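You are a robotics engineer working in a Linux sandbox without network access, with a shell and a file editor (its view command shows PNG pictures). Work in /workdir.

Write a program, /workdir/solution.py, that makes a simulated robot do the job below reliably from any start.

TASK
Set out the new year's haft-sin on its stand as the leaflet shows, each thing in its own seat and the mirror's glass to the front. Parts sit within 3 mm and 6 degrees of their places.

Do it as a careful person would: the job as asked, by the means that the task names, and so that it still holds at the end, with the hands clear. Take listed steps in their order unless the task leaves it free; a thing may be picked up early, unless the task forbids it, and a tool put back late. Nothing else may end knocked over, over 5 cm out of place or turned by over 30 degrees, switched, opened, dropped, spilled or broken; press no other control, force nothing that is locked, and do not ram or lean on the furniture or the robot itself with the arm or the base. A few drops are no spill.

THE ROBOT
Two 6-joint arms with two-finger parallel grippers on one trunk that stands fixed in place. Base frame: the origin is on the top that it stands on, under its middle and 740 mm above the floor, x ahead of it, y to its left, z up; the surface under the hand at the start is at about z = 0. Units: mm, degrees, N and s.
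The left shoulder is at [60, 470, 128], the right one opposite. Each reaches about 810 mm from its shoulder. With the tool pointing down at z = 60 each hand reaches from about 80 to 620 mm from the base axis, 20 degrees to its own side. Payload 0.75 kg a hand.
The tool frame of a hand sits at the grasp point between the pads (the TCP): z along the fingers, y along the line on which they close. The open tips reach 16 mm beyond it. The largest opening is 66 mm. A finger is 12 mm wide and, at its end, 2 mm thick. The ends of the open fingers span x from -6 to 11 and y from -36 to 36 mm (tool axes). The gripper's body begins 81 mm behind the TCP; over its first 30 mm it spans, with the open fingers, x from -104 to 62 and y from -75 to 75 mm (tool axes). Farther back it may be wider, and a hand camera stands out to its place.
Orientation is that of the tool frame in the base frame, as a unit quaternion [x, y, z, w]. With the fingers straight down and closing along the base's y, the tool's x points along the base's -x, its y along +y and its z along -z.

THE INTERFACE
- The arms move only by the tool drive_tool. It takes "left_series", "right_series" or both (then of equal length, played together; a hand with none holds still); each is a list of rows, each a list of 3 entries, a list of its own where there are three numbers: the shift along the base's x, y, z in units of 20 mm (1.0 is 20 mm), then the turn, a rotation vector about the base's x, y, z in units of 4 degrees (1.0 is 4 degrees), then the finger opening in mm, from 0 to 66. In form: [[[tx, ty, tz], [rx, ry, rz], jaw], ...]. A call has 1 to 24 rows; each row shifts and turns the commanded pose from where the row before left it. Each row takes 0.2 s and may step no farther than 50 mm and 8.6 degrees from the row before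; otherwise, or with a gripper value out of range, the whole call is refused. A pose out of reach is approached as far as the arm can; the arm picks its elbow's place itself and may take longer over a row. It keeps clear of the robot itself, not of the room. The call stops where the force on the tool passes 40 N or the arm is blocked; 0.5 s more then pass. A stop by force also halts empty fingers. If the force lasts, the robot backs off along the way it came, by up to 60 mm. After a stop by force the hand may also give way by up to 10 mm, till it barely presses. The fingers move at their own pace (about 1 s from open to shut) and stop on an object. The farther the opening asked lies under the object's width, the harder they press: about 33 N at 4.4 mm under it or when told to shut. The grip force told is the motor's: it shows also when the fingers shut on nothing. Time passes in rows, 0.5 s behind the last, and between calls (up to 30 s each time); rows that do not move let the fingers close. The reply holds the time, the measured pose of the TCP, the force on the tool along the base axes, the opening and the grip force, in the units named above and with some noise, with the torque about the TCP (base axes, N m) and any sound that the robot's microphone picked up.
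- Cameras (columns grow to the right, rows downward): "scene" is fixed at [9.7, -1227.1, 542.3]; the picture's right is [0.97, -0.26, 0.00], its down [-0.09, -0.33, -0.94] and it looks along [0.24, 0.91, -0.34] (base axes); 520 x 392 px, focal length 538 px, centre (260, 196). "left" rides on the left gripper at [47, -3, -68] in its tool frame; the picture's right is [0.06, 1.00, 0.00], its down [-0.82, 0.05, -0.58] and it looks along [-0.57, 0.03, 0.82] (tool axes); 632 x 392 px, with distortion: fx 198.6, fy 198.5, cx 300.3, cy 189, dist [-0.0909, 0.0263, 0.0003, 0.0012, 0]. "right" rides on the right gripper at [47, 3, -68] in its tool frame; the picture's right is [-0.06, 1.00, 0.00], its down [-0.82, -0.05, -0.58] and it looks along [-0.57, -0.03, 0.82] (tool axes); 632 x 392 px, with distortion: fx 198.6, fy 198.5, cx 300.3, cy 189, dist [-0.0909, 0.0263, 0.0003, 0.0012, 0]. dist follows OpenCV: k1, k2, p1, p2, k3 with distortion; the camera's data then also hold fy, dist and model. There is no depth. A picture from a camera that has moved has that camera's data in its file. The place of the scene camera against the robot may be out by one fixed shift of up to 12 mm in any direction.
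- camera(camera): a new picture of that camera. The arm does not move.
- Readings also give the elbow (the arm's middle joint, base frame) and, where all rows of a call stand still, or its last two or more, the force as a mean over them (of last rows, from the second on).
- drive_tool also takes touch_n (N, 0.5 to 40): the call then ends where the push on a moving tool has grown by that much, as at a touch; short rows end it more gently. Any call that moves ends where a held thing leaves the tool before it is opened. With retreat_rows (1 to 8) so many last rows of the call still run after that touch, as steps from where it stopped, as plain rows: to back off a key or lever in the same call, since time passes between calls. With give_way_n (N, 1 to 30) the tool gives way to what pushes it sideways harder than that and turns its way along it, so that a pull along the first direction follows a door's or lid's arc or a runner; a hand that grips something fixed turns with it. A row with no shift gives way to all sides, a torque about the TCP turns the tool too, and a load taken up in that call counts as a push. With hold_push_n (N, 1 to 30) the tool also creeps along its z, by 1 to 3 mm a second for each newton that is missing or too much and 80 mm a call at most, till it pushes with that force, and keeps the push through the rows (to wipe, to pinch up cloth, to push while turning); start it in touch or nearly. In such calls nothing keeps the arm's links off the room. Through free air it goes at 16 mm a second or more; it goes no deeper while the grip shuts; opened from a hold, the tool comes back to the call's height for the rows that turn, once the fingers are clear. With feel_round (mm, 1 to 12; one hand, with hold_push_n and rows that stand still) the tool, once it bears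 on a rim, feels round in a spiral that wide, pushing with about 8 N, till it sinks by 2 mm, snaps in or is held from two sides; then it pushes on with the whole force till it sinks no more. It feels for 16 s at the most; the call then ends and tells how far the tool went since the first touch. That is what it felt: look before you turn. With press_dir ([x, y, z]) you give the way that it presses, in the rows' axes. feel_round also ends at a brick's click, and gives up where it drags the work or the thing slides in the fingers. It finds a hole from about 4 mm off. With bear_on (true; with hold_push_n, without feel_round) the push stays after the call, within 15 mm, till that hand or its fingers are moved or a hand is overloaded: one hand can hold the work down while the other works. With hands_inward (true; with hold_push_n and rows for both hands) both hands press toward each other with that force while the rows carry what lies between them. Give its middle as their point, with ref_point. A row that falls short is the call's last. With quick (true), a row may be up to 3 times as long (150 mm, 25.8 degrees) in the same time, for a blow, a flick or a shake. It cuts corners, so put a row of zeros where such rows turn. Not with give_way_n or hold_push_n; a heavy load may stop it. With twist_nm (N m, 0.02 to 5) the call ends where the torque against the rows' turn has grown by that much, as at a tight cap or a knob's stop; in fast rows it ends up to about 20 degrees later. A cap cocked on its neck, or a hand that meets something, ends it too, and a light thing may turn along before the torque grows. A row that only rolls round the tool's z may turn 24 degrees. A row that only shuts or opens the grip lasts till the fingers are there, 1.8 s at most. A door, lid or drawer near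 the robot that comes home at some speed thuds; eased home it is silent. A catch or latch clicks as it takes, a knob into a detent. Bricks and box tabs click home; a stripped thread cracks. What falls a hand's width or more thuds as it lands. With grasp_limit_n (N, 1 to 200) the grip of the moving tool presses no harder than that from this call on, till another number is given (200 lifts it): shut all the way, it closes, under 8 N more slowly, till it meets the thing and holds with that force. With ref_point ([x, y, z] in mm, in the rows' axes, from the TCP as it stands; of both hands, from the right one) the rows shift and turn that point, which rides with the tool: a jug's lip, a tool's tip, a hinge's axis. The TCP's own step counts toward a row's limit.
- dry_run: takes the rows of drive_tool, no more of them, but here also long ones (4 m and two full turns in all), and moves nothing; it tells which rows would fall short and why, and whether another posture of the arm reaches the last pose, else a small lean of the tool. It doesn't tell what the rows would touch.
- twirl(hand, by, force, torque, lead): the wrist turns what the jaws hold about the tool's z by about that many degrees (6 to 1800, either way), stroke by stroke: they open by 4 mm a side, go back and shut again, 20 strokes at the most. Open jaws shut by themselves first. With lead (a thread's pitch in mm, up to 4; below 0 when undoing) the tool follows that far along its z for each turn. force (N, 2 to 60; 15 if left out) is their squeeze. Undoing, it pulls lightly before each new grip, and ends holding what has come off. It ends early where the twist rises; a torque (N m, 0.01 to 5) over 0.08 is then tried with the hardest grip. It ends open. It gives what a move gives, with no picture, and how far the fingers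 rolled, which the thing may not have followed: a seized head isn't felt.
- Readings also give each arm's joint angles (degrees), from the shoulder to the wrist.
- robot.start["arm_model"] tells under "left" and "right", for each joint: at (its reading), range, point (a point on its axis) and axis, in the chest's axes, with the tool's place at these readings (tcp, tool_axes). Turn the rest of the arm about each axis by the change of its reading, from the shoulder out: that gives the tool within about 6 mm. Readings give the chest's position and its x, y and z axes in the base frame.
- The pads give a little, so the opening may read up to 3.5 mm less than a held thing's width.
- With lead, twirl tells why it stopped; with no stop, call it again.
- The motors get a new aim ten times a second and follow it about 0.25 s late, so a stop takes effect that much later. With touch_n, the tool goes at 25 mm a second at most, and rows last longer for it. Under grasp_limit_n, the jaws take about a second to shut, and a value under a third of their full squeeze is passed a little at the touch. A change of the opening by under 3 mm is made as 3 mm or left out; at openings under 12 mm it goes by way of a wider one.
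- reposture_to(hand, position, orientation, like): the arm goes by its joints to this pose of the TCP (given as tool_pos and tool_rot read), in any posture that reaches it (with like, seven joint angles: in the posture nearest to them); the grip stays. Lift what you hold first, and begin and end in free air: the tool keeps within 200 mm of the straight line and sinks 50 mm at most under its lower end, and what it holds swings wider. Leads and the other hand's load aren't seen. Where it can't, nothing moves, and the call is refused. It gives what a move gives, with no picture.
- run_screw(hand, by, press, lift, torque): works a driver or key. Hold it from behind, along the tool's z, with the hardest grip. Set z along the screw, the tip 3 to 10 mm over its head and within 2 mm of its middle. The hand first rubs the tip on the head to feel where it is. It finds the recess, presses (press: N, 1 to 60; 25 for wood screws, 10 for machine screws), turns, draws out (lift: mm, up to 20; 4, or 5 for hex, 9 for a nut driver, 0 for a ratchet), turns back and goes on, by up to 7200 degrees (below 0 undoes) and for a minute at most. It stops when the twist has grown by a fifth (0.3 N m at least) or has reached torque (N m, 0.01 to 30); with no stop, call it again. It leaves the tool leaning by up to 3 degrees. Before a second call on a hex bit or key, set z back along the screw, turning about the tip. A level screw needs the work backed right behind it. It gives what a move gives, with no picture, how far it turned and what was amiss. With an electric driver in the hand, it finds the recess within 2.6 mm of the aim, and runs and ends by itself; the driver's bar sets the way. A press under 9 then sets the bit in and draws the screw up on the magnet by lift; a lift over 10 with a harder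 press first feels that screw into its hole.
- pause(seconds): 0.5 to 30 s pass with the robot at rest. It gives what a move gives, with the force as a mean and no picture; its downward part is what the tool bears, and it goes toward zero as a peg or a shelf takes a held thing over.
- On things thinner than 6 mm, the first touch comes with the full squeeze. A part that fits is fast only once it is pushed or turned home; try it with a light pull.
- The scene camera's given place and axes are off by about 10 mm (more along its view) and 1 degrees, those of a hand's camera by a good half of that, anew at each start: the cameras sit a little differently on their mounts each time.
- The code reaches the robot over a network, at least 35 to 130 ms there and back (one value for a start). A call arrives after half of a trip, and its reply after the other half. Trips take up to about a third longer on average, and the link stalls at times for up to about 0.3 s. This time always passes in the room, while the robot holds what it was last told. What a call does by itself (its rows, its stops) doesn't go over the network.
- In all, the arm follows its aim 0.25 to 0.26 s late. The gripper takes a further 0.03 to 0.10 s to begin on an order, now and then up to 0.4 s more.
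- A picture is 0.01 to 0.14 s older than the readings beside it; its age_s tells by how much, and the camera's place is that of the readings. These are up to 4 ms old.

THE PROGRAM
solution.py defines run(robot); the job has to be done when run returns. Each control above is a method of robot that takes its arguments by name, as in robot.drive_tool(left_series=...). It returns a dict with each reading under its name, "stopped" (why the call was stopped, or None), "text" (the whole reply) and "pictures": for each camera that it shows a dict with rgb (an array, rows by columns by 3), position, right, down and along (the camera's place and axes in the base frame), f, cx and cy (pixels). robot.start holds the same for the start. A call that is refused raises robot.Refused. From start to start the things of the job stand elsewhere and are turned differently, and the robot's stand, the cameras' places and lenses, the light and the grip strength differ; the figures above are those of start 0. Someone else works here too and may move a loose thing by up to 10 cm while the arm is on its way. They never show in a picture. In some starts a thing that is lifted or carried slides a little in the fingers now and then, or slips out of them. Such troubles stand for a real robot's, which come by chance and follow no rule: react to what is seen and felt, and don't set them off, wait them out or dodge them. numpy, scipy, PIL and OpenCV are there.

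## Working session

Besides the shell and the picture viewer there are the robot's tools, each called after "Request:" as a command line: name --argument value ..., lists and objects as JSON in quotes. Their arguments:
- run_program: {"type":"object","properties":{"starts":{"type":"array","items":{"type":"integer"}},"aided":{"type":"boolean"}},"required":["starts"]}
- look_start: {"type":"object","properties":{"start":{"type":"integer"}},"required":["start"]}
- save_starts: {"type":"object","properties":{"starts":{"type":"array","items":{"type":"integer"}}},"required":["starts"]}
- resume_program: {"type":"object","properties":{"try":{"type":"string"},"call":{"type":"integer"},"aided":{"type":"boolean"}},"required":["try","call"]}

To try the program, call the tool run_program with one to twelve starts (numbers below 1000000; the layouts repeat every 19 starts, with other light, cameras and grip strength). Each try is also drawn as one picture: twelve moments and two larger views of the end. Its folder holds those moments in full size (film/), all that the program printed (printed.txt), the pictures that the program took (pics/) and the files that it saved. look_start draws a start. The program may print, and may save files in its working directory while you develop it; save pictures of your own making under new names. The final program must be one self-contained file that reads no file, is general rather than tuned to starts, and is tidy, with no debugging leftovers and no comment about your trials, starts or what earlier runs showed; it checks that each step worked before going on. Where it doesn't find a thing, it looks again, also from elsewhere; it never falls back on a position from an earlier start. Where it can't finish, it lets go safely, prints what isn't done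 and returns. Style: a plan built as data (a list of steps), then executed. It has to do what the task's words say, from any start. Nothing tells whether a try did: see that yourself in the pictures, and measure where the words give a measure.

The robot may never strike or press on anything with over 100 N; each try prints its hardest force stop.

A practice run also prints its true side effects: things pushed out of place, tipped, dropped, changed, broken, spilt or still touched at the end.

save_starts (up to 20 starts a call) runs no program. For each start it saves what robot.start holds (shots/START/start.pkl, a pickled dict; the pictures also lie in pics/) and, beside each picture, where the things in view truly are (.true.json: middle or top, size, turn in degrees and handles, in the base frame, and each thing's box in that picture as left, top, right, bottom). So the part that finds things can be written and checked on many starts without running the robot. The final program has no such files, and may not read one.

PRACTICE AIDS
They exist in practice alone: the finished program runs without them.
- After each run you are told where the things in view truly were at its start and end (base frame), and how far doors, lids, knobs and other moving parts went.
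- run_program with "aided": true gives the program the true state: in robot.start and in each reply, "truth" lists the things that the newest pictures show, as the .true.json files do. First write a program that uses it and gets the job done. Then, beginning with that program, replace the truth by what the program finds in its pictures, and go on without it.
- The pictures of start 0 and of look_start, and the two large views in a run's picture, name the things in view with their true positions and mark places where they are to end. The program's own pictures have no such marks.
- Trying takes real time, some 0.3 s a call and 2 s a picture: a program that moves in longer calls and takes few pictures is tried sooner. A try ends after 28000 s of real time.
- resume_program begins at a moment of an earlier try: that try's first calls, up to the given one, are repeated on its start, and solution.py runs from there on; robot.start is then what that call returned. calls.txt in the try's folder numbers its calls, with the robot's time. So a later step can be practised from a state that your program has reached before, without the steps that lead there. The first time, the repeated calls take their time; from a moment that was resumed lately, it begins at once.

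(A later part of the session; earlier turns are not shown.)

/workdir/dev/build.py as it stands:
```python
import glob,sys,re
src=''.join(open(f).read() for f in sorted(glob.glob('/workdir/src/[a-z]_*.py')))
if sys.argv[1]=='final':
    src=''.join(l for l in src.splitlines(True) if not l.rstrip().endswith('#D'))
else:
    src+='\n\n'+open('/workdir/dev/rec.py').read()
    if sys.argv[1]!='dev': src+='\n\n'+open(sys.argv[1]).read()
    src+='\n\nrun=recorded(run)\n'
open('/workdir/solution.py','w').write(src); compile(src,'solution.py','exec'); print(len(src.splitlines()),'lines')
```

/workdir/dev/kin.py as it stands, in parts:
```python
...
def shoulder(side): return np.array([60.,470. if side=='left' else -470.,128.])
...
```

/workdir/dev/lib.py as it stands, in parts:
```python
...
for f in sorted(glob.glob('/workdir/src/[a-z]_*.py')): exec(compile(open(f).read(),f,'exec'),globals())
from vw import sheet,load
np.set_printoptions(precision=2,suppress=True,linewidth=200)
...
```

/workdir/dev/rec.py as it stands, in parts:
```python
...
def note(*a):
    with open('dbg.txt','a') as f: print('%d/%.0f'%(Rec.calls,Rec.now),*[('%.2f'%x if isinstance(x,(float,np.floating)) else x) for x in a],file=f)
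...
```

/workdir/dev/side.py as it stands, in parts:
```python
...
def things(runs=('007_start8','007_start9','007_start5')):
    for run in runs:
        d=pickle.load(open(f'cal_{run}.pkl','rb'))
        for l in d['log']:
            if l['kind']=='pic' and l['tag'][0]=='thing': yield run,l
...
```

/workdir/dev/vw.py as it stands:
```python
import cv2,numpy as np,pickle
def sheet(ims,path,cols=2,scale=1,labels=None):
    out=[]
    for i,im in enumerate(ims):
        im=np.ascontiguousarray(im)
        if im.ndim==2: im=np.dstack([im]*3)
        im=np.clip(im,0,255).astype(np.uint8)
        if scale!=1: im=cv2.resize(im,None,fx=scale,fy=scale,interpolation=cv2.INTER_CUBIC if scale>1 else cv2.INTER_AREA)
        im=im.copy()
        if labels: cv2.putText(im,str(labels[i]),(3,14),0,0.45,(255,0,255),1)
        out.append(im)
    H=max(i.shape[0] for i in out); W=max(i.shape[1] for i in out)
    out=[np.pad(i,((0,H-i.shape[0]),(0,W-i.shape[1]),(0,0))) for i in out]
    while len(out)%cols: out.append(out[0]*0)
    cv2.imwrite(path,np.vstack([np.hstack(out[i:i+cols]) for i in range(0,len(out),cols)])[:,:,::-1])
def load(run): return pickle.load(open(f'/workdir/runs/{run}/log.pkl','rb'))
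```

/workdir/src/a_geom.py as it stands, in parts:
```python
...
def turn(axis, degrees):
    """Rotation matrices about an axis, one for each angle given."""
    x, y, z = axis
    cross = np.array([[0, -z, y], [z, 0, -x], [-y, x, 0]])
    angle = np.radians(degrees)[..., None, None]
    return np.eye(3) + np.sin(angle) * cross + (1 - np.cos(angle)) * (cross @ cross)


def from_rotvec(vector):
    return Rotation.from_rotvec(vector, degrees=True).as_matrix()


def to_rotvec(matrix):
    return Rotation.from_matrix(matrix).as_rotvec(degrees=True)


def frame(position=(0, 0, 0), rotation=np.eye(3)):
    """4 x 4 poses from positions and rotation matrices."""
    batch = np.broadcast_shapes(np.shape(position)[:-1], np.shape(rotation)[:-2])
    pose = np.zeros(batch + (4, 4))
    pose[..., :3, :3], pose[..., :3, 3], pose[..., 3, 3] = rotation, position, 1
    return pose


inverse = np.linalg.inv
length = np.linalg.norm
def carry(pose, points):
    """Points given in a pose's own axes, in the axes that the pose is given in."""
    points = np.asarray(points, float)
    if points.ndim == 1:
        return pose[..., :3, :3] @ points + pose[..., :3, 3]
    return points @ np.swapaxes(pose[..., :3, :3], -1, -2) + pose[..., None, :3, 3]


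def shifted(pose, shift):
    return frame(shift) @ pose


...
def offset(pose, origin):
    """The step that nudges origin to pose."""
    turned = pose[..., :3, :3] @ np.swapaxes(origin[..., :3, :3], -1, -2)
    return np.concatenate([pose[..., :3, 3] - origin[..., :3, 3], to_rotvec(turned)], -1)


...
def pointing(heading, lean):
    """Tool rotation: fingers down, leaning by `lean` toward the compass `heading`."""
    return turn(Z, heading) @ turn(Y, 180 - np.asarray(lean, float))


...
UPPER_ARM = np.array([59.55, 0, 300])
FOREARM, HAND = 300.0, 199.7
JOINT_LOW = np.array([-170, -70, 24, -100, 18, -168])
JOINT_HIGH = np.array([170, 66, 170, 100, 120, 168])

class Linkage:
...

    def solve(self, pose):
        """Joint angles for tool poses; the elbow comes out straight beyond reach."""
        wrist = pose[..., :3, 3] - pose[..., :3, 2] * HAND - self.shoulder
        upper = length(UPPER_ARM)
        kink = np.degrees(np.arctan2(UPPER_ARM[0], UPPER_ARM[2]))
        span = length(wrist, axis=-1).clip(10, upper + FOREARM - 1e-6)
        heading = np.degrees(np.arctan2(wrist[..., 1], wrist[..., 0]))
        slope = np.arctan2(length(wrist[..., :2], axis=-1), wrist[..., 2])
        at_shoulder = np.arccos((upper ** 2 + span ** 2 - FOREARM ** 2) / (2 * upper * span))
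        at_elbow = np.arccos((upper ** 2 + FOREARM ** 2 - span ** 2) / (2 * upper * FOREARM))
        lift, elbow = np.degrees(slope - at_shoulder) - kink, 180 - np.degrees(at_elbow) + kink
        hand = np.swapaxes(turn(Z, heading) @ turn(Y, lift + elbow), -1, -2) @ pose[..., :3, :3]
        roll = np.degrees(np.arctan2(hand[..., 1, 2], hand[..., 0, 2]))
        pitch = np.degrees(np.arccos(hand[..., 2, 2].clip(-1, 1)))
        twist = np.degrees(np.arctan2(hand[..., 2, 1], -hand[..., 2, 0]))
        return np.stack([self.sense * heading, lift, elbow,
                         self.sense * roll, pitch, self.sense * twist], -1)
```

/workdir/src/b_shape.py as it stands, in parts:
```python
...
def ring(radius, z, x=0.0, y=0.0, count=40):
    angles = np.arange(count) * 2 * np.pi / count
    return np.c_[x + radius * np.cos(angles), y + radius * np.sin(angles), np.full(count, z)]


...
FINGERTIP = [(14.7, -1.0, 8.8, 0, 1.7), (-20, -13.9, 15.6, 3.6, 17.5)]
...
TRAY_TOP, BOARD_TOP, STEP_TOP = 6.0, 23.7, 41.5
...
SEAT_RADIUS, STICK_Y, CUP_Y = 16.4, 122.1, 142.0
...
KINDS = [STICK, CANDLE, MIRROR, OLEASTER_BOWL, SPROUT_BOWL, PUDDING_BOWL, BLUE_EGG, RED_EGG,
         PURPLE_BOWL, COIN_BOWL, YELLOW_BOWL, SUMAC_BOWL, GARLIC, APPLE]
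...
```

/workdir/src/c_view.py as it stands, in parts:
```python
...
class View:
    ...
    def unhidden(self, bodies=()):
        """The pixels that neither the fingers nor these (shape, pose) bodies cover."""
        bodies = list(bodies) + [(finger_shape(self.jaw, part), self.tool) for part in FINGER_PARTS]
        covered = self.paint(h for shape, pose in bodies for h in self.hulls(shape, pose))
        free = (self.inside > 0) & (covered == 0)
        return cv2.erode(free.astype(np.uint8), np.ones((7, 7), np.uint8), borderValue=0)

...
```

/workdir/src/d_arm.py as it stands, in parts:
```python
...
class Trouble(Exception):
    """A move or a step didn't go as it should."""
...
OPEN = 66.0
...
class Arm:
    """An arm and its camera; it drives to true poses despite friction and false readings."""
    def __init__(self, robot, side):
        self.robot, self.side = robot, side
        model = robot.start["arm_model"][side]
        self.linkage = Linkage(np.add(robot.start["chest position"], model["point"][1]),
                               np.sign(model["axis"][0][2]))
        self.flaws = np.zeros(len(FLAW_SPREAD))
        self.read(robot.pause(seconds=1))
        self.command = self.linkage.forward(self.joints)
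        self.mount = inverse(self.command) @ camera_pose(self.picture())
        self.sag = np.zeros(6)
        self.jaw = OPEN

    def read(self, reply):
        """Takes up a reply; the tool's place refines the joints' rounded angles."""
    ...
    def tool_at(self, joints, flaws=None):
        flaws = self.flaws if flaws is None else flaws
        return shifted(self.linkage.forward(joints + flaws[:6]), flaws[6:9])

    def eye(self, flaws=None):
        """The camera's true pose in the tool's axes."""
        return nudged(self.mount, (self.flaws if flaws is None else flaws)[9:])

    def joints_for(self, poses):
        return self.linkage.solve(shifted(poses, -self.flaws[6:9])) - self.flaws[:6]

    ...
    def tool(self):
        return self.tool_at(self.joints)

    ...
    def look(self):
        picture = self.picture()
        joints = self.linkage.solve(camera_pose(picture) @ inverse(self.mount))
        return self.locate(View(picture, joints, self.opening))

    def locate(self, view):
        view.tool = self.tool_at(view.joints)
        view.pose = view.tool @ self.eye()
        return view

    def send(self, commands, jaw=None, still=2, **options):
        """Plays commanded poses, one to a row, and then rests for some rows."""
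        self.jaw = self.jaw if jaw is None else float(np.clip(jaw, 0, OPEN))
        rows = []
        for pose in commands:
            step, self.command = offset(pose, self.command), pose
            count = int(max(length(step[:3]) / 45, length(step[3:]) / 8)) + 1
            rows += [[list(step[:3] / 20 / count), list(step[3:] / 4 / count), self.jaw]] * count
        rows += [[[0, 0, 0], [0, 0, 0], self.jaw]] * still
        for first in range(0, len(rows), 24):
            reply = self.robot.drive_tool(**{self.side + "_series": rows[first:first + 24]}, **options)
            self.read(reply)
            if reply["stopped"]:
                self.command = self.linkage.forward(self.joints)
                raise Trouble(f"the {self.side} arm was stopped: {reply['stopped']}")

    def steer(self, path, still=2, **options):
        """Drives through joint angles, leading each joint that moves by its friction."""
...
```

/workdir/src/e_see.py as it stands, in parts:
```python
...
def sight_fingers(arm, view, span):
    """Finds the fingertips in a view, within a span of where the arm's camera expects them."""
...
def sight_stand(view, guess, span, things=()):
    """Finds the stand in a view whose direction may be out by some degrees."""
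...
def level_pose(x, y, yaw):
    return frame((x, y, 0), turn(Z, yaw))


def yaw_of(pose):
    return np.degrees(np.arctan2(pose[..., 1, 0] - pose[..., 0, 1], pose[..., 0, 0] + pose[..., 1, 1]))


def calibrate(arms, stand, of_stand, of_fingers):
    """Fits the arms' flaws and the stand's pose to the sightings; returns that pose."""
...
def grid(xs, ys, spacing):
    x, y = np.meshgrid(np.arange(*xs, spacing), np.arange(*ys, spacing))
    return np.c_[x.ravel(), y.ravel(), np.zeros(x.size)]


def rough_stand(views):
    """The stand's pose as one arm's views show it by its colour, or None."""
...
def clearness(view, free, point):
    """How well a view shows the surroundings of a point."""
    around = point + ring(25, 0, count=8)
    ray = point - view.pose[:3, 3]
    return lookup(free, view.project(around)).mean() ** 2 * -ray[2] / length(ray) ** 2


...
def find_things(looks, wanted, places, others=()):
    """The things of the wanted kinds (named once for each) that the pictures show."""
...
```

```bash
cd /workdir && python - <<'EOF'
s=open('src/a_geom.py').read()
s=s.replace('''    def solve(self, pose):''','''    def elbow(self, joints):
        return self.shoulder + turn(Z, self.sense * joints[..., 0]) @ turn(Y, joints[..., 1]) @ UPPER_ARM

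    def solve(self, pose):''')
s=s.replace("""JOINT_LOW = np.array([-170, -70, 24, -100, 18, -168])
JOINT_HIGH = np.array([170, 66, 170, 100, 120, 168])""","""JOINT_LOW = np.array([-165, -80, 32, -100, 18, -165])
JOINT_HIGH = np.array([165, 65, 172, 100, 121, 165])""")
open('src/a_geom.py','w').write(s)
s=open('src/d_arm.py').read()
s=s.replace("        self.jaw = OPEN\n","        self.jaw = OPEN\n        self.load, self.grip = None, np.eye(4)  # what it holds, and that thing's pose in the tool\n")
open('src/d_arm.py','w').write(s)
EOF
cat > src/f_plan.py <<'EOF'


# ------------------------------------------------------------- keeping clear

PINCH = np.array([3.9, 0, 12])  # the point of the tool between the fingertips
REACH = 585                     # how far from its shoulder a wrist is taken
HAND_BALLS = np.array([(x, y, -82, 16) for x in (-11, 11) for y in range(-60, 61, 20)]
                      + [(52, 0, -76, 13), (35, 0, -92, 17), (-80, 0, -116, 29), (-45, 0, -108, 24)]
                      + [(0, 0, z, 34) for z in (-115, -145, -175, -200)], float)


def slab(pose, half_x, half_y, top, radius=0.0, bottom=-1000.0, at=(0, 0)):
    """An obstacle: an upright block with rounded corners; with no sides left, a post."""
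    return (*carry(pose, (*at, 0))[:2], np.radians(yaw_of(pose)), half_x, half_y, radius, bottom, top)


def post(place, radius, top, bottom=-1000.0):
    return slab(frame(place), 0, 0, top, radius, bottom)


def slabs_of(thing):
    kind, pose = thing.kind, thing.pose
    if not kind.round:
        return [slab(pose, 7, half, pose[2, 3] + top) for half, top in ((50, 122), (38, 140), (18, 151))]
    if pose[2, 2] > 0.9:
        return [post(carry(pose, Z * kind.height / 2), kind.radius, pose[2, 3] + kind.height)]
    middles = carry(pose, np.outer(np.linspace(0.1, 0.9, 5) * kind.height, Z))
    return [post(middle, kind.radius, middle[2] + kind.radius) for middle in middles]


def load_balls(kind):
    if not kind.round:
        return np.array([(0, y, z, 6) for z, half in zip(range(6, 150, 12), [20, 20] + [44] * 7 + [38, 30, 15])
                         for y in np.linspace(-half, half, 9)])
    return np.array([(*point, 0) for z in np.linspace(0, kind.height, 5) for point in ring(kind.radius, z, count=12)])


def body_balls(arm, joints, jaw):
    """Middles and radii of balls that fill an arm, its hand and its load."""
    cuts = np.array([FINGERTIP[0], FINGERTIP[1], (-45, -24, 26, 5, 30), (-68, -26, 26, 6, 38)])
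    along = [np.interp(np.arange(-66, 16, 9), cuts[::-1, 0], column[::-1]) for column in cuts.T]
    fingers = [(x, side * (jaw / 2 + y), z, 0) for z, x0, x1, y0, y1 in zip(*along) for side in (1, -1)
               for x, y in ((x0, y0), (x1, y0), (x0, y1), (x1, y1), ((x0 + x1) / 2, y1))]
    balls = np.vstack([fingers, HAND_BALLS])
    if arm.load:
        load = load_balls(arm.load.kind)
        balls = np.vstack([balls, np.c_[carry(arm.grip, load[:, :3]), load[:, 3]]])
    tools = arm.tool_at(joints)
    wrist, elbow = carry(tools, -HAND * Z), arm.linkage.elbow(joints)
    forearm = np.stack([wrist + part * (elbow - wrist) for part in np.linspace(0.12, 1, 8)], -2)
    return (np.concatenate([carry(tools, balls[:, :3]), forearm], -2), np.r_[balls[:, 3], [38] * 8])


def clearance(middles, radii, obstacles):
    """For each set of balls, how near it comes to any obstacle."""
    nearest = np.full(len(middles), 100.0)
    for x, y, yaw, half_x, half_y, radius, bottom, top in obstacles:
        dx, dy, z = middles[..., 0] - x, middles[..., 1] - y, middles[..., 2]
        beside = np.hypot((abs(dx * np.cos(yaw) + dy * np.sin(yaw)) - half_x).clip(0),
                          (abs(dy * np.cos(yaw) - dx * np.sin(yaw)) - half_y).clip(0)) - radius
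        above = np.maximum(z - top, bottom - z)
        gap = np.hypot(beside.clip(0), above.clip(0)) + np.maximum(beside, above).clip(None, 0)
        nearest = np.minimum(nearest, (gap - radii).min(1))
    return nearest


def allowed(joints):
    return ((joints > JOINT_LOW) & (joints < JOINT_HIGH)).all(-1)


def strain(arm, poses):
    """How awkward tool poses are for an arm; infinite where it can't take them."""
    joints = arm.joints_for(poses)
    stretch = length(carry(poses, -HAND * Z) - arm.linkage.shoulder, axis=-1)
    cost = (((stretch - 510) / 35).clip(0) ** 2 + (joints[..., 3] / 45) ** 2 + (joints[..., 5] / 110) ** 2
            + ((45 - joints[..., 4]) / 15).clip(0) ** 2 + ((joints[..., 2] - 150) / 15).clip(0) ** 2)
    return np.where(allowed(joints), cost, np.inf)


def swing(arm, start, end, parts):
    """Poses between two, with the wrist going round the shoulder and the hand's slope kept."""
    def split(pose):
        wrist = carry(pose, -HAND * Z) - arm.linkage.shoulder
        bearing = np.degrees(np.arctan2(wrist[1], wrist[0]))
        heading = np.degrees(np.arctan2(-pose[0, 1], pose[1, 1]))
        values = [bearing, length(wrist[:2]), wrist[2], (heading - bearing + 180) % 360 - 180]
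        return np.array(values), turn(Z, -heading) @ pose[:3, :3]

    (a, slope_a), (b, slope_b) = split(start), split(end)
    bearing, out, up, heading = (a + np.outer(parts, b - a)).T
    rotation = turn(Z, bearing + heading) @ from_rotvec(np.outer(parts, to_rotvec(slope_b @ slope_a.T))) @ slope_a
    wrist = arm.linkage.shoulder + turn(Z, bearing)[..., 0] * out[:, None] + np.outer(up, Z)
    return frame(wrist + HAND * rotation[..., 2], rotation)


def extent(arm, start, end):
    """The length of a swing, with a degree counted as 4 mm."""
    poses = swing(arm, start, end, np.linspace(0, 1, 5))
    return length(offset(poses[1:], poses[:-1]) * np.repeat([1, 4], 3), axis=1).sum()


def raised(arm, pose, level):
    """The pose lifted to a level, and drawn toward the shoulder if that is out of reach."""
    pose = shifted(pose, Z * max(level - pose[2, 3], 0))
    wrist = carry(pose, -HAND * Z) - arm.linkage.shoulder
    out = length(wrist[:2])
    excess = max(out - np.sqrt(max(REACH ** 2 - wrist[2] ** 2, 0)), 0)
    return shifted(pose, -excess * wrist * [1, 1, 0] / out)


def routes(arm, start, goal):
    """Ways from start to goal as lists of poses: up and over first, then round about."""
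    levels = np.arange(min(start[2, 3], goal[2, 3]), 340, 22)
    ends = [(raised(arm, start, level), raised(arm, goal, level)) for level in levels]
    for out, back in ends:
        yield [start, out, back, goal]
    for detour in (50, 100, 160):
        for (out, back), part in itertools.product(ends[::2], (0.5, 0.8, 0.2)):
            for aside in ring(detour, 0, count=8):
                yield [start, out, shifted(swing(arm, out, back, [part])[0], aside), back, goal]


def plan_route(arm, goal, obstacles, jaw, room=16):
    """The first route that leaves room all the way (less only near its ends), else the roomiest."""
    ends = np.array([arm.tool, goal])
    at_ends = clearance(*body_balls(arm, arm.joints_for(ends), jaw), obstacles)
    best, best_spare = None, -np.inf
    for route in routes(arm, *ends):
        poses = np.vstack([swing(arm, a, b, np.linspace(0, 1, int(extent(arm, a, b) / 10) + 2)[1:])
                           for a, b in zip(route, route[1:])])
        away = length(poses[:, None, :2, 3] - ends[:, :2, 3], axis=2)
        joints = arm.joints_for(poses)
        if not allowed(joints[length(poses[:, :3, 3] - ends[0, :3, 3], axis=1) > 30]).all():
            continue
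        wanted = np.minimum((at_ends - 1 + 0.2 * away).min(1), room)
        spare = (clearance(*body_balls(arm, joints, jaw), obstacles) - wanted).min()
        if spare > best_spare:
            best, best_spare = route, spare
        if spare >= 0:
            break
    note('  route',arm.side,best_spare,at_ends,*[p[:3,3].round() for p in best or []]) #D
    if best_spare < -0.6 * room:
        raise Trouble(f"the {arm.side} arm has no clear way")
    return best


def follow(arm, route, pace):
    """Drives a route at about `pace` mm to a row, easing in and out of each leg."""
    path = []
    for a, b in zip(route, route[1:]):
        size = extent(arm, a, b)
        if size > 1:
            rows = int(size / pace + np.sqrt(size) / 4) + 2
            parts = np.r_[np.linspace(0, 1, rows + 1)[1:], 1]
            path.extend(arm.joints_for(swing(arm, a, b, (parts + (1 - np.cos(np.pi * parts)) / 2) / 2)))
            path.pop() if b is route[-1] else None
    if path:
        arm.steer(path)


def viewpoints(arm, target, heights, obstacles):
    """Clear tool poses that put a point well into the camera's picture, with their strain."""
    toward = target - arm.linkage.shoulder
    bearing = np.degrees(np.arctan2(toward[1], toward[0]))
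    heading, lean, height = np.array(list(itertools.product(range(-75, 76, 25), range(-10, 41, 10), heights))).T
    rotation = pointing(bearing + heading, lean)
    sight = rotation @ [-0.15, 0, 1]
    camera = target + sight * (height / sight[:, 2])[:, None]
    poses = frame(camera - rotation @ arm.mount[:3, 3], rotation)
    cost = strain(arm, poses)
    good = (cost < 6) & (clearance(*body_balls(arm, arm.joints_for(poses), OPEN), obstacles) > 22)
    return poses[good], cost[good]


def varied(arm, poses, cost, count):
    """Some of the poses: the easiest, and then those that differ most from the ones chosen."""
    chosen, joints = list(np.argsort(cost)[:1]), arm.joints_for(poses) * [3, 2, 1, 1.5, 1.5, 0.5]
    while 0 < len(chosen) < min(count, len(poses)):
        unlike = length(joints[:, None] - joints[chosen], axis=2).min(1)
        chosen.append(np.argmax(unlike / (1 + 0.1 * cost)))
    return poses[chosen]
EOF
cat > src/g_work.py <<'EOF'


# ------------------------------------------------------------- the workplace

# Where the left hand looks the table over from: x, y, heading and lean; the right one mirrors it.
SURVEY = [(330, 400, 0, -5), (200, 330, -20, -20), (170, 200, -30, -15), (260, 130, 0, -10),
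          (360, 110, -10, 5), (430, 150, 10, 10), (440, 330, -20, 8), (420, 470, 10, 5),
          (300, 480, 30, -5)]
TABLE = ((20, 570), (-640, 640))


class Workplace:
    """The two arms, and what they have seen of the table."""

    def __init__(self, robot):
        self.arms = [Arm(robot, side) for side in ("left", "right")]
        self.stand, self.things, self.surveyed = level_pose(336, 0, 0), [], False

    def other(self, arm):
        return self.arms[arm is self.arms[0]]

    def obstacles(self, arm, without=()):
        """All that an arm has to keep clear of, but for some things."""
        stand, other = self.stand, self.other(arm)
        found = [slab(stand, 2000, 2000, TRAY_TOP if self.surveyed else 175),
                 slab(stand, 108, 168, BOARD_TOP), slab(stand, 32, 168, STEP_TOP, at=(76, 0)),
                 post((-10, 0, 0), 60, 50), post((-10, 0, 0), 45, 1000)]
        found += [slab(stand, 0, 0, 40, 20, at=(0, side * CUP_Y)) for side in (1, -1)]
        found += [slab(np.eye(4), 200, 2000, top, at=(200 + x, 0)) for x, top in ((583, 90), (610, 170), (655, 500))]
        for each in self.arms:
            found += [post(each.linkage.shoulder, 100, 25), post(each.linkage.shoulder, 72, 165)]
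        middles, radii = body_balls(other, other.joints, other.jaw)
        found += [post(middle, radius + 8, middle[2] + radius + 8, middle[2] - radius - 8)
                  for number, (middle, radius) in enumerate(zip(middles, radii)) if radius > 0 or number % 9 == 0]
        return found + [s for thing in self.things if thing not in (arm.load, *without) for s in slabs_of(thing)]

    def travel(self, arm, goal, without=()):
        route = plan_route(arm, goal, self.obstacles(arm, without), arm.opening)
        follow(arm, route, 22 if arm.load else 32)

    def aside(self, arm):
        return frame((280, 450 * np.sign(arm.linkage.shoulder[1]), 260), pointing(0, 0))

    def park(self, arm):
        if length(arm.tool[:3, 3] - self.aside(arm)[:3, 3]) > 40:
            self.travel(arm, self.aside(arm))

    def tour(self, arm):
        """Pictures of an arm's half of the table."""
        side, views = np.sign(arm.linkage.shoulder[1]), []
        self.park(self.other(arm))
        for x, y, heading, lean in SURVEY:
            self.travel(arm, frame((x, side * y, 255), pointing(side * heading, lean)))
            views.append(arm.look())
        return views

    def survey(self):
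        """Calibrates both arms on the stand, and finds the things."""
        for arm in self.arms:
            arm.reposture(self.aside(arm))
        views, of_stand, of_fingers = {}, {arm: [] for arm in self.arms}, {arm: [] for arm in self.arms}
        guesses = {}
        for arm in self.arms:
            views[arm] = self.tour(arm)
            guesses[arm] = rough_stand(views[arm])
            target = carry(guesses[arm], BOARD_TOP * Z)
            poses = varied(arm, *viewpoints(arm, target, (230, 280), self.obstacles(arm)), 8)
            for pose, jaw in zip(sorted(poses, key=lambda p: arm.joints_for(p)[5]), itertools.cycle((45, 25, OPEN))):
                arm.jaw = jaw
                self.travel(arm, pose)
                views[arm].append(arm.look())
            arm.jaw = OPEN
        self.stand = guesses[self.arms[0]]
        for finger_span, stand_span in ((12, 9), (0, 2)):
            for arm in self.arms:
                of_fingers[arm] = [s for view in views[arm][-6:] if (s := sight_fingers(arm, view, finger_span))]
            calibrate(self.arms, self.stand, of_stand, of_fingers)
            for arm in self.arms:
                located = [arm.locate(view) for view in views[arm]]
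                guess = self.stand if of_stand[arm] else guesses[arm]
                near = [view for view in located if clearness(view, view.unhidden(), guess[:3, 3]) > 0]
                of_stand[arm] = [s for view in near if (s := sight_stand(view, guess, stand_span))]
            self.stand = calibrate(self.arms, self.stand, of_stand, of_fingers)
        looks = [(arm.locate(view), view.unhidden()) for arm in self.arms for view in views[arm]]
        self.things = find_things(looks, [kind for kind in KINDS for _ in range(kind.count)], self.floor(*TABLE))
        self.surveyed = True

    def floor(self, xs, ys):
        """Places beside the stand where a thing might stand."""
        places = grid(xs, ys, 4) + Z * TRAY_TOP / 2
        return places[(abs(carry(inverse(self.stand), places)[:, :2]) > (112, 172)).any(1)]
EOF
python - <<'EOF'
s=open('/workdir/src/d_arm.py').read()
s=s.replace('''    def send(self''','''    def reposture(self, pose):
        """Goes to a pose by the joints, after which the commanded pose is known exactly."""
        self.read(self.robot.reposture_to(hand=self.side, position=list(pose[:3, 3]),
                                          orientation=list(Rotation.from_matrix(pose[:3, :3]).as_quat())))
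        self.command = pose

    def send(self''')
open('/workdir/src/d_arm.py','w').write(s)
EOF
cat > dev/x_survey.py <<'EOF'
def run(robot):
    w=Workplace(robot); w.survey()
EOF
cat > dev/replay.py <<'EOF'
"""replay.py RUN [script]: runs the current sources on a recorded try's replies"""
import sys,os,glob,pickle,cv2,numpy as np
class End(BaseException): pass
class Player:
    Refused=type('Refused',(Exception,),{})
    def __init__(s,run,limit=None):
        s.dir=glob.glob(f'/workdir/runs/{run}*')[0]; f=open(s.dir+'/log.pkl','rb'); s.start=pickle.load(f); s.L=[]; s.i=0; s.limit=limit
        while True:
            try: s.L.append(pickle.load(f))
            except (EOFError,pickle.UnpicklingError): break
        s.pics=sorted(glob.glob(s.dir+'/pics/*.png'),key=lambda p:int(os.path.basename(p).split('_')[0])); s.pics=[p for p in s.pics if int(os.path.basename(p).split('_')[0])>0]; k=0
        for n,kw,o in s.L:
            for p in o.get('pictures',{}).values(): p['file']=s.pics[k] if k<len(s.pics) else None; k+=1
    def __getattr__(s,name):
        def call(**kw):
            if s.i>=len(s.L) or s.i==s.limit: raise End('log ends')
            n,k,o=s.L[s.i]; s.i+=1
            if n!=name or {a for a in k if 'series' in a}!={a for a in kw if 'series' in a}: raise End(f'diverged at {s.i}: {n} vs {name}')
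            o=dict(o); o['pictures']={a:dict(p,rgb=cv2.imread(p['file'])[:,:,::-1].copy()) for a,p in o['pictures'].items()}
            return o
        return call
EOF
sed -i 's/^from vw import sheet,load/from vw import sheet,load\nfrom replay import Player,End\ndef note(*a):\n    if LOUD[0]: print(*[("%.2f"%x if isinstance(x,(float,np.floating)) else x) for x in a])\nLOUD=[True]/' dev/lib.py
python dev/build.py dev/x_survey.py
```

```text
1155 lines
```

Request:
run_program --starts '[1,8]' --aided true

```text
start 1: the program ran to its end; ended at 136 s after 78 calls; force stops 0; side effects: none; picture: runs/012_start1/film.png
truly, at the start (base frame, mm): white sumac bowl middle [137.0, -113.0, 21.0], turned -33.0 degrees; small yellow bowl middle [134.0, 339.0, 17.0], turned -120.0 degrees; blue coin bowl middle [399.0, 420.0, 25.0], turned -115.0 degrees; small purple bowl middle [143.0, -294.0, 17.0], turned 154.0 degrees; pink pudding bowl middle [422.0, -248.0, 23.0], turned -175.0 degrees; teal sprout bowl middle [243.0, 340.0, 37.0], turned 58.0 degrees; green oleaster bowl middle [280.0, -127.0, 27.0], turned 137.0 degrees; small red apple middle [508.0, 410.0, 26.0], turned 113.0 degrees; garlic bulb middle [435.0, -112.0, 26.0], turned -90.0 degrees; red wooden egg middle [351.0, 548.0, 24.0], turned 155.0 degrees; blue wooden egg middle [513.0, 268.0, 30.0], turned 124.0 degrees; arched mirror middle [505.0, -175.0, 81.0], turned -90.0 degrees; brass candlestick middle [510.0, 348.0, 40.0], turned 8.0 degrees; red candle middle [510.0, 35.0, 49.0], turned -90.0 degrees; red candle middle [510.0, -35.0, 49.0], turned -90.0 degrees; haft-sin stand middle [336.0, 110.0, 24.0], turned -90.0 degrees
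truly, at the end (base frame, mm): white sumac bowl middle [137.0, -113.0, 21.0], turned -33.0 degrees; small yellow bowl middle [134.0, 339.0, 17.0], turned -120.0 degrees; blue coin bowl middle [399.0, 420.0, 25.0], turned -115.0 degrees; small purple bowl middle [143.0, -294.0, 17.0], turned 154.0 degrees; pink pudding bowl middle [422.0, -248.0, 23.0], turned -175.0 degrees; teal sprout bowl middle [243.0, 340.0, 37.0], turned 58.0 degrees; green oleaster bowl middle [280.0, -127.0, 27.0], turned 137.0 degrees; small red apple middle [508.0, 410.0, 26.0], turned 113.0 degrees; garlic bulb middle [435.0, -112.0, 26.0], turned -90.0 degrees; red wooden egg middle [351.0, 548.0, 24.0], turned 155.0 degrees; blue wooden egg middle [513.0, 268.0, 30.0], turned 124.0 degrees; arched mirror middle [505.0, -175.0, 81.0], turned -90.0 degrees; brass candlestick middle [510.0, 348.0, 40.0], turned 8.0 degrees; red candle middle [510.0, 35.0, 49.0], turned -90.0 degrees; brass candlestick middle [180.0, 55.0, 34.0], turned 173.0 degrees; red candle middle [510.0, -35.0, 49.0], turned -90.0 degrees

start 8: the program ran to its end; ended at 135 s after 78 calls; force stops 0; side effects: none; picture: runs/012_start8/film.png
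truly, at the start (base frame, mm): white sumac bowl middle [445.0, -299.0, 27.0], turned -111.0 degrees; blue coin bowl middle [158.0, 331.0, 19.0], turned -73.0 degrees; small purple bowl middle [324.0, -388.0, 19.0], turned 147.0 degrees; pink pudding bowl middle [246.0, -211.0, 23.0], turned -26.0 degrees; teal sprout bowl middle [265.0, 235.0, 37.0], turned -90.0 degrees; green oleaster bowl middle [355.0, -215.0, 27.0], turned -90.0 degrees; small red apple middle [168.0, 148.0, 20.0], turned 72.0 degrees; garlic bulb middle [426.0, -216.0, 26.0], turned -135.0 degrees; red wooden egg middle [337.0, 223.0, 30.0], turned 132.0 degrees; blue wooden egg middle [301.0, 339.0, 30.0], turned 79.0 degrees; arched mirror middle [505.0, -275.0, 81.0], turned -90.0 degrees; brass candlestick middle [443.0, 463.0, 34.0], turned 179.0 degrees; red candle middle [510.0, -65.0, 49.0], turned -90.0 degrees; brass candlestick middle [512.0, 7.0, 40.0], turned -149.0 degrees; red candle middle [510.0, -135.0, 49.0], turned -90.0 degrees; haft-sin stand middle [336.0, 10.0, 24.0], turned -90.0 degrees
truly, at the end (base frame, mm): white sumac bowl middle [445.0, -299.0, 27.0], turned -111.0 degrees; blue coin bowl middle [158.0, 331.0, 19.0], turned -73.0 degrees; small purple bowl middle [324.0, -388.0, 19.0], turned 147.0 degrees; pink pudding bowl middle [246.0, -211.0, 23.0], turned -26.0 degrees; teal sprout bowl middle [265.0, 235.0, 37.0], turned -90.0 degrees; green oleaster bowl middle [355.0, -215.0, 27.0], turned -90.0 degrees; small red apple middle [168.0, 148.0, 20.0], turned 72.0 degrees; garlic bulb middle [426.0, -216.0, 26.0], turned -135.0 degrees; red wooden egg middle [337.0, 223.0, 30.0], turned 132.0 degrees; blue wooden egg middle [301.0, 339.0, 30.0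], turned 79.0 degrees; arched mirror middle [505.0, -275.0, 81.0], turned -90.0 degrees; brass candlestick middle [443.0, 463.0, 34.0], turned 179.0 degrees; red candle middle [510.0, -65.0, 49.0], turned -90.0 degrees; brass candlestick middle [512.0, 7.0, 40.0], turned -149.0 degrees; red candle middle [510.0, -135.0, 49.0], turned -90.0 degrees; haft-sin stand middle [336.0, 10.0, 24.0], turned -90.0 degrees
```

```bash
cd /workdir; ls; ls src dev; wc -l src/*.py; cat src/a_geom.py
```

```text
dev
pics
runs
shots
solution.py
src
start0
tab.py
tab.txt
v
dev:
__pycache__
ba.py
build.py
cal_004_start0.pkl
cal_004_start1.pkl
cal_004_start4.pkl
cal_004_start9.pkl
cal_007_start5.pkl
cal_007_start8.pkl
cal_007_start9.pkl
calib_off.py
cam.py
chk.py
cmdq.py
colst.py
drv.py
fing.py
fing2.py
fing3.py
fr.py
kfit.py
kin.py
ledge.py
lib.py
noise.py
prof.py
rec.py
rect.py
replay.py
side.py
sq.sh
standfit.py
trk.py
vw.py
x_fine.py
x_survey.py

src:
a_geom.py
b_shape.py
c_view.py
d_arm.py
e_see.py
f_plan.py
g_work.py
  133 src/a_geom.py
  176 src/b_shape.py
  239 src/c_view.py
  143 src/d_arm.py
  162 src/e_see.py
  181 src/f_plan.py
   91 src/g_work.py
 1125 total
"""Sets out the haft-sin on its stand, step by step as the leaflet shows.

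Each arm first calibrates itself and its camera on the stand and on its own
fingers.  Things are found by their colours, measured by fitting their outlines
to the hand cameras' pictures, and looked at again before they are gripped,
in the hand, and in their seats.  Units: mm, degrees, N.
"""
import copy
import itertools
from dataclasses import dataclass, field

import cv2
import numpy as np
from scipy.optimize import least_squares
from scipy.spatial.transform import Rotation

# ------------------------------------------------------------------ geometry

X, Y, Z = np.eye(3)


def turn(axis, degrees):
    """Rotation matrices about an axis, one for each angle given."""
    x, y, z = axis
    cross = np.array([[0, -z, y], [z, 0, -x], [-y, x, 0]])
    angle = np.radians(degrees)[..., None, None]
    return np.eye(3) + np.sin(angle) * cross + (1 - np.cos(angle)) * (cross @ cross)


def from_rotvec(vector):
    return Rotation.from_rotvec(vector, degrees=True).as_matrix()


def to_rotvec(matrix):
    return Rotation.from_matrix(matrix).as_rotvec(degrees=True)


def frame(position=(0, 0, 0), rotation=np.eye(3)):
    """4 x 4 poses from positions and rotation matrices."""
    batch = np.broadcast_shapes(np.shape(position)[:-1], np.shape(rotation)[:-2])
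    pose = np.zeros(batch + (4, 4))
    pose[..., :3, :3], pose[..., :3, 3], pose[..., 3, 3] = rotation, position, 1
    return pose


inverse = np.linalg.inv
length = np.linalg.norm


def carry(pose, points):
    """Points given in a pose's own axes, in the axes that the pose is given in."""
    points = np.asarray(points, float)
    if points.ndim == 1:
        return pose[..., :3, :3] @ points + pose[..., :3, 3]
    return points @ np.swapaxes(pose[..., :3, :3], -1, -2) + pose[..., None, :3, 3]


def shifted(pose, shift):
    return frame(shift) @ pose


def nudged(pose, step):
    """The pose shifted by step[:3] and turned by step[3:] about its own origin."""
    return frame(pose[..., :3, 3] + step[..., :3], from_rotvec(step[..., 3:]) @ pose[..., :3, :3])


def offset(pose, origin):
    """The step that nudges origin to pose."""
    turned = pose[..., :3, :3] @ np.swapaxes(origin[..., :3, :3], -1, -2)
    return np.concatenate([pose[..., :3, 3] - origin[..., :3, 3], to_rotvec(turned)], -1)


def angle_between(a, b):
    return np.degrees(np.arccos(np.clip(a @ b / length(a) / length(b), -1, 1)))


def righting(axis, to=Z):
    """The least rotation that lays one unit vector along another."""
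    normal = np.cross(axis, to)
    if length(normal) < 1e-9:
        return np.eye(3) if axis @ to > 0 else turn(X, 180)
    return turn(normal / length(normal), angle_between(axis, to))


def pointing(heading, lean):
    """Tool rotation: fingers down, leaning by `lean` toward the compass `heading`."""
    return turn(Z, heading) @ turn(Y, 180 - np.asarray(lean, float))


# ---------------------------------------------------------------- kinematics

UPPER_ARM = np.array([59.55, 0, 300])
FOREARM, HAND = 300.0, 199.7
JOINT_LOW = np.array([-165, -80, 32, -100, 18, -165])
JOINT_HIGH = np.array([165, 65, 172, 100, 121, 165])


class Linkage:
    """An arm's nominal geometry; `sense` is the way its waist and rolls count."""

    def __init__(self, shoulder, sense):
        self.shoulder, self.sense = np.array(shoulder, float), sense

    def forward(self, joints):
        waist, lift, elbow, roll, pitch, twist = np.moveaxis(joints, -1, 0)
        upper = turn(Z, self.sense * waist) @ turn(Y, lift)
        fore = upper @ turn(Y, elbow)
        hand = fore @ turn(Z, self.sense * roll) @ turn(Y, pitch) @ turn(Z, self.sense * twist)
        tip = self.shoulder + upper @ UPPER_ARM + fore[..., 2] * FOREARM + hand[..., 2] * HAND
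        return frame(tip, hand)

    def elbow(self, joints):
        return self.shoulder + turn(Z, self.sense * joints[..., 0]) @ turn(Y, joints[..., 1]) @ UPPER_ARM

    def solve(self, pose):
        """Joint angles for tool poses; the elbow comes out straight beyond reach."""
        wrist = pose[..., :3, 3] - pose[..., :3, 2] * HAND - self.shoulder
        upper = length(UPPER_ARM)
        kink = np.degrees(np.arctan2(UPPER_ARM[0], UPPER_ARM[2]))
        span = length(wrist, axis=-1).clip(10, upper + FOREARM - 1e-6)
        heading = np.degrees(np.arctan2(wrist[..., 1], wrist[..., 0]))
        slope = np.arctan2(length(wrist[..., :2], axis=-1), wrist[..., 2])
        at_shoulder = np.arccos((upper ** 2 + span ** 2 - FOREARM ** 2) / (2 * upper * span))
        at_elbow = np.arccos((upper ** 2 + FOREARM ** 2 - span ** 2) / (2 * upper * FOREARM))
        lift, elbow = np.degrees(slope - at_shoulder) - kink, 180 - np.degrees(at_elbow) + kink
        hand = np.swapaxes(turn(Z, heading) @ turn(Y, lift + elbow), -1, -2) @ pose[..., :3, :3]
        roll = np.degrees(np.arctan2(hand[..., 1, 2], hand[..., 0, 2]))
        pitch = np.degrees(np.arccos(hand[..., 2, 2].clip(-1, 1)))
        twist = np.degrees(np.arctan2(hand[..., 2, 1], -hand[..., 2, 0]))
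        return np.stack([self.sense * heading, lift, elbow,
                         self.sense * roll, pitch, self.sense * twist], -1)
```

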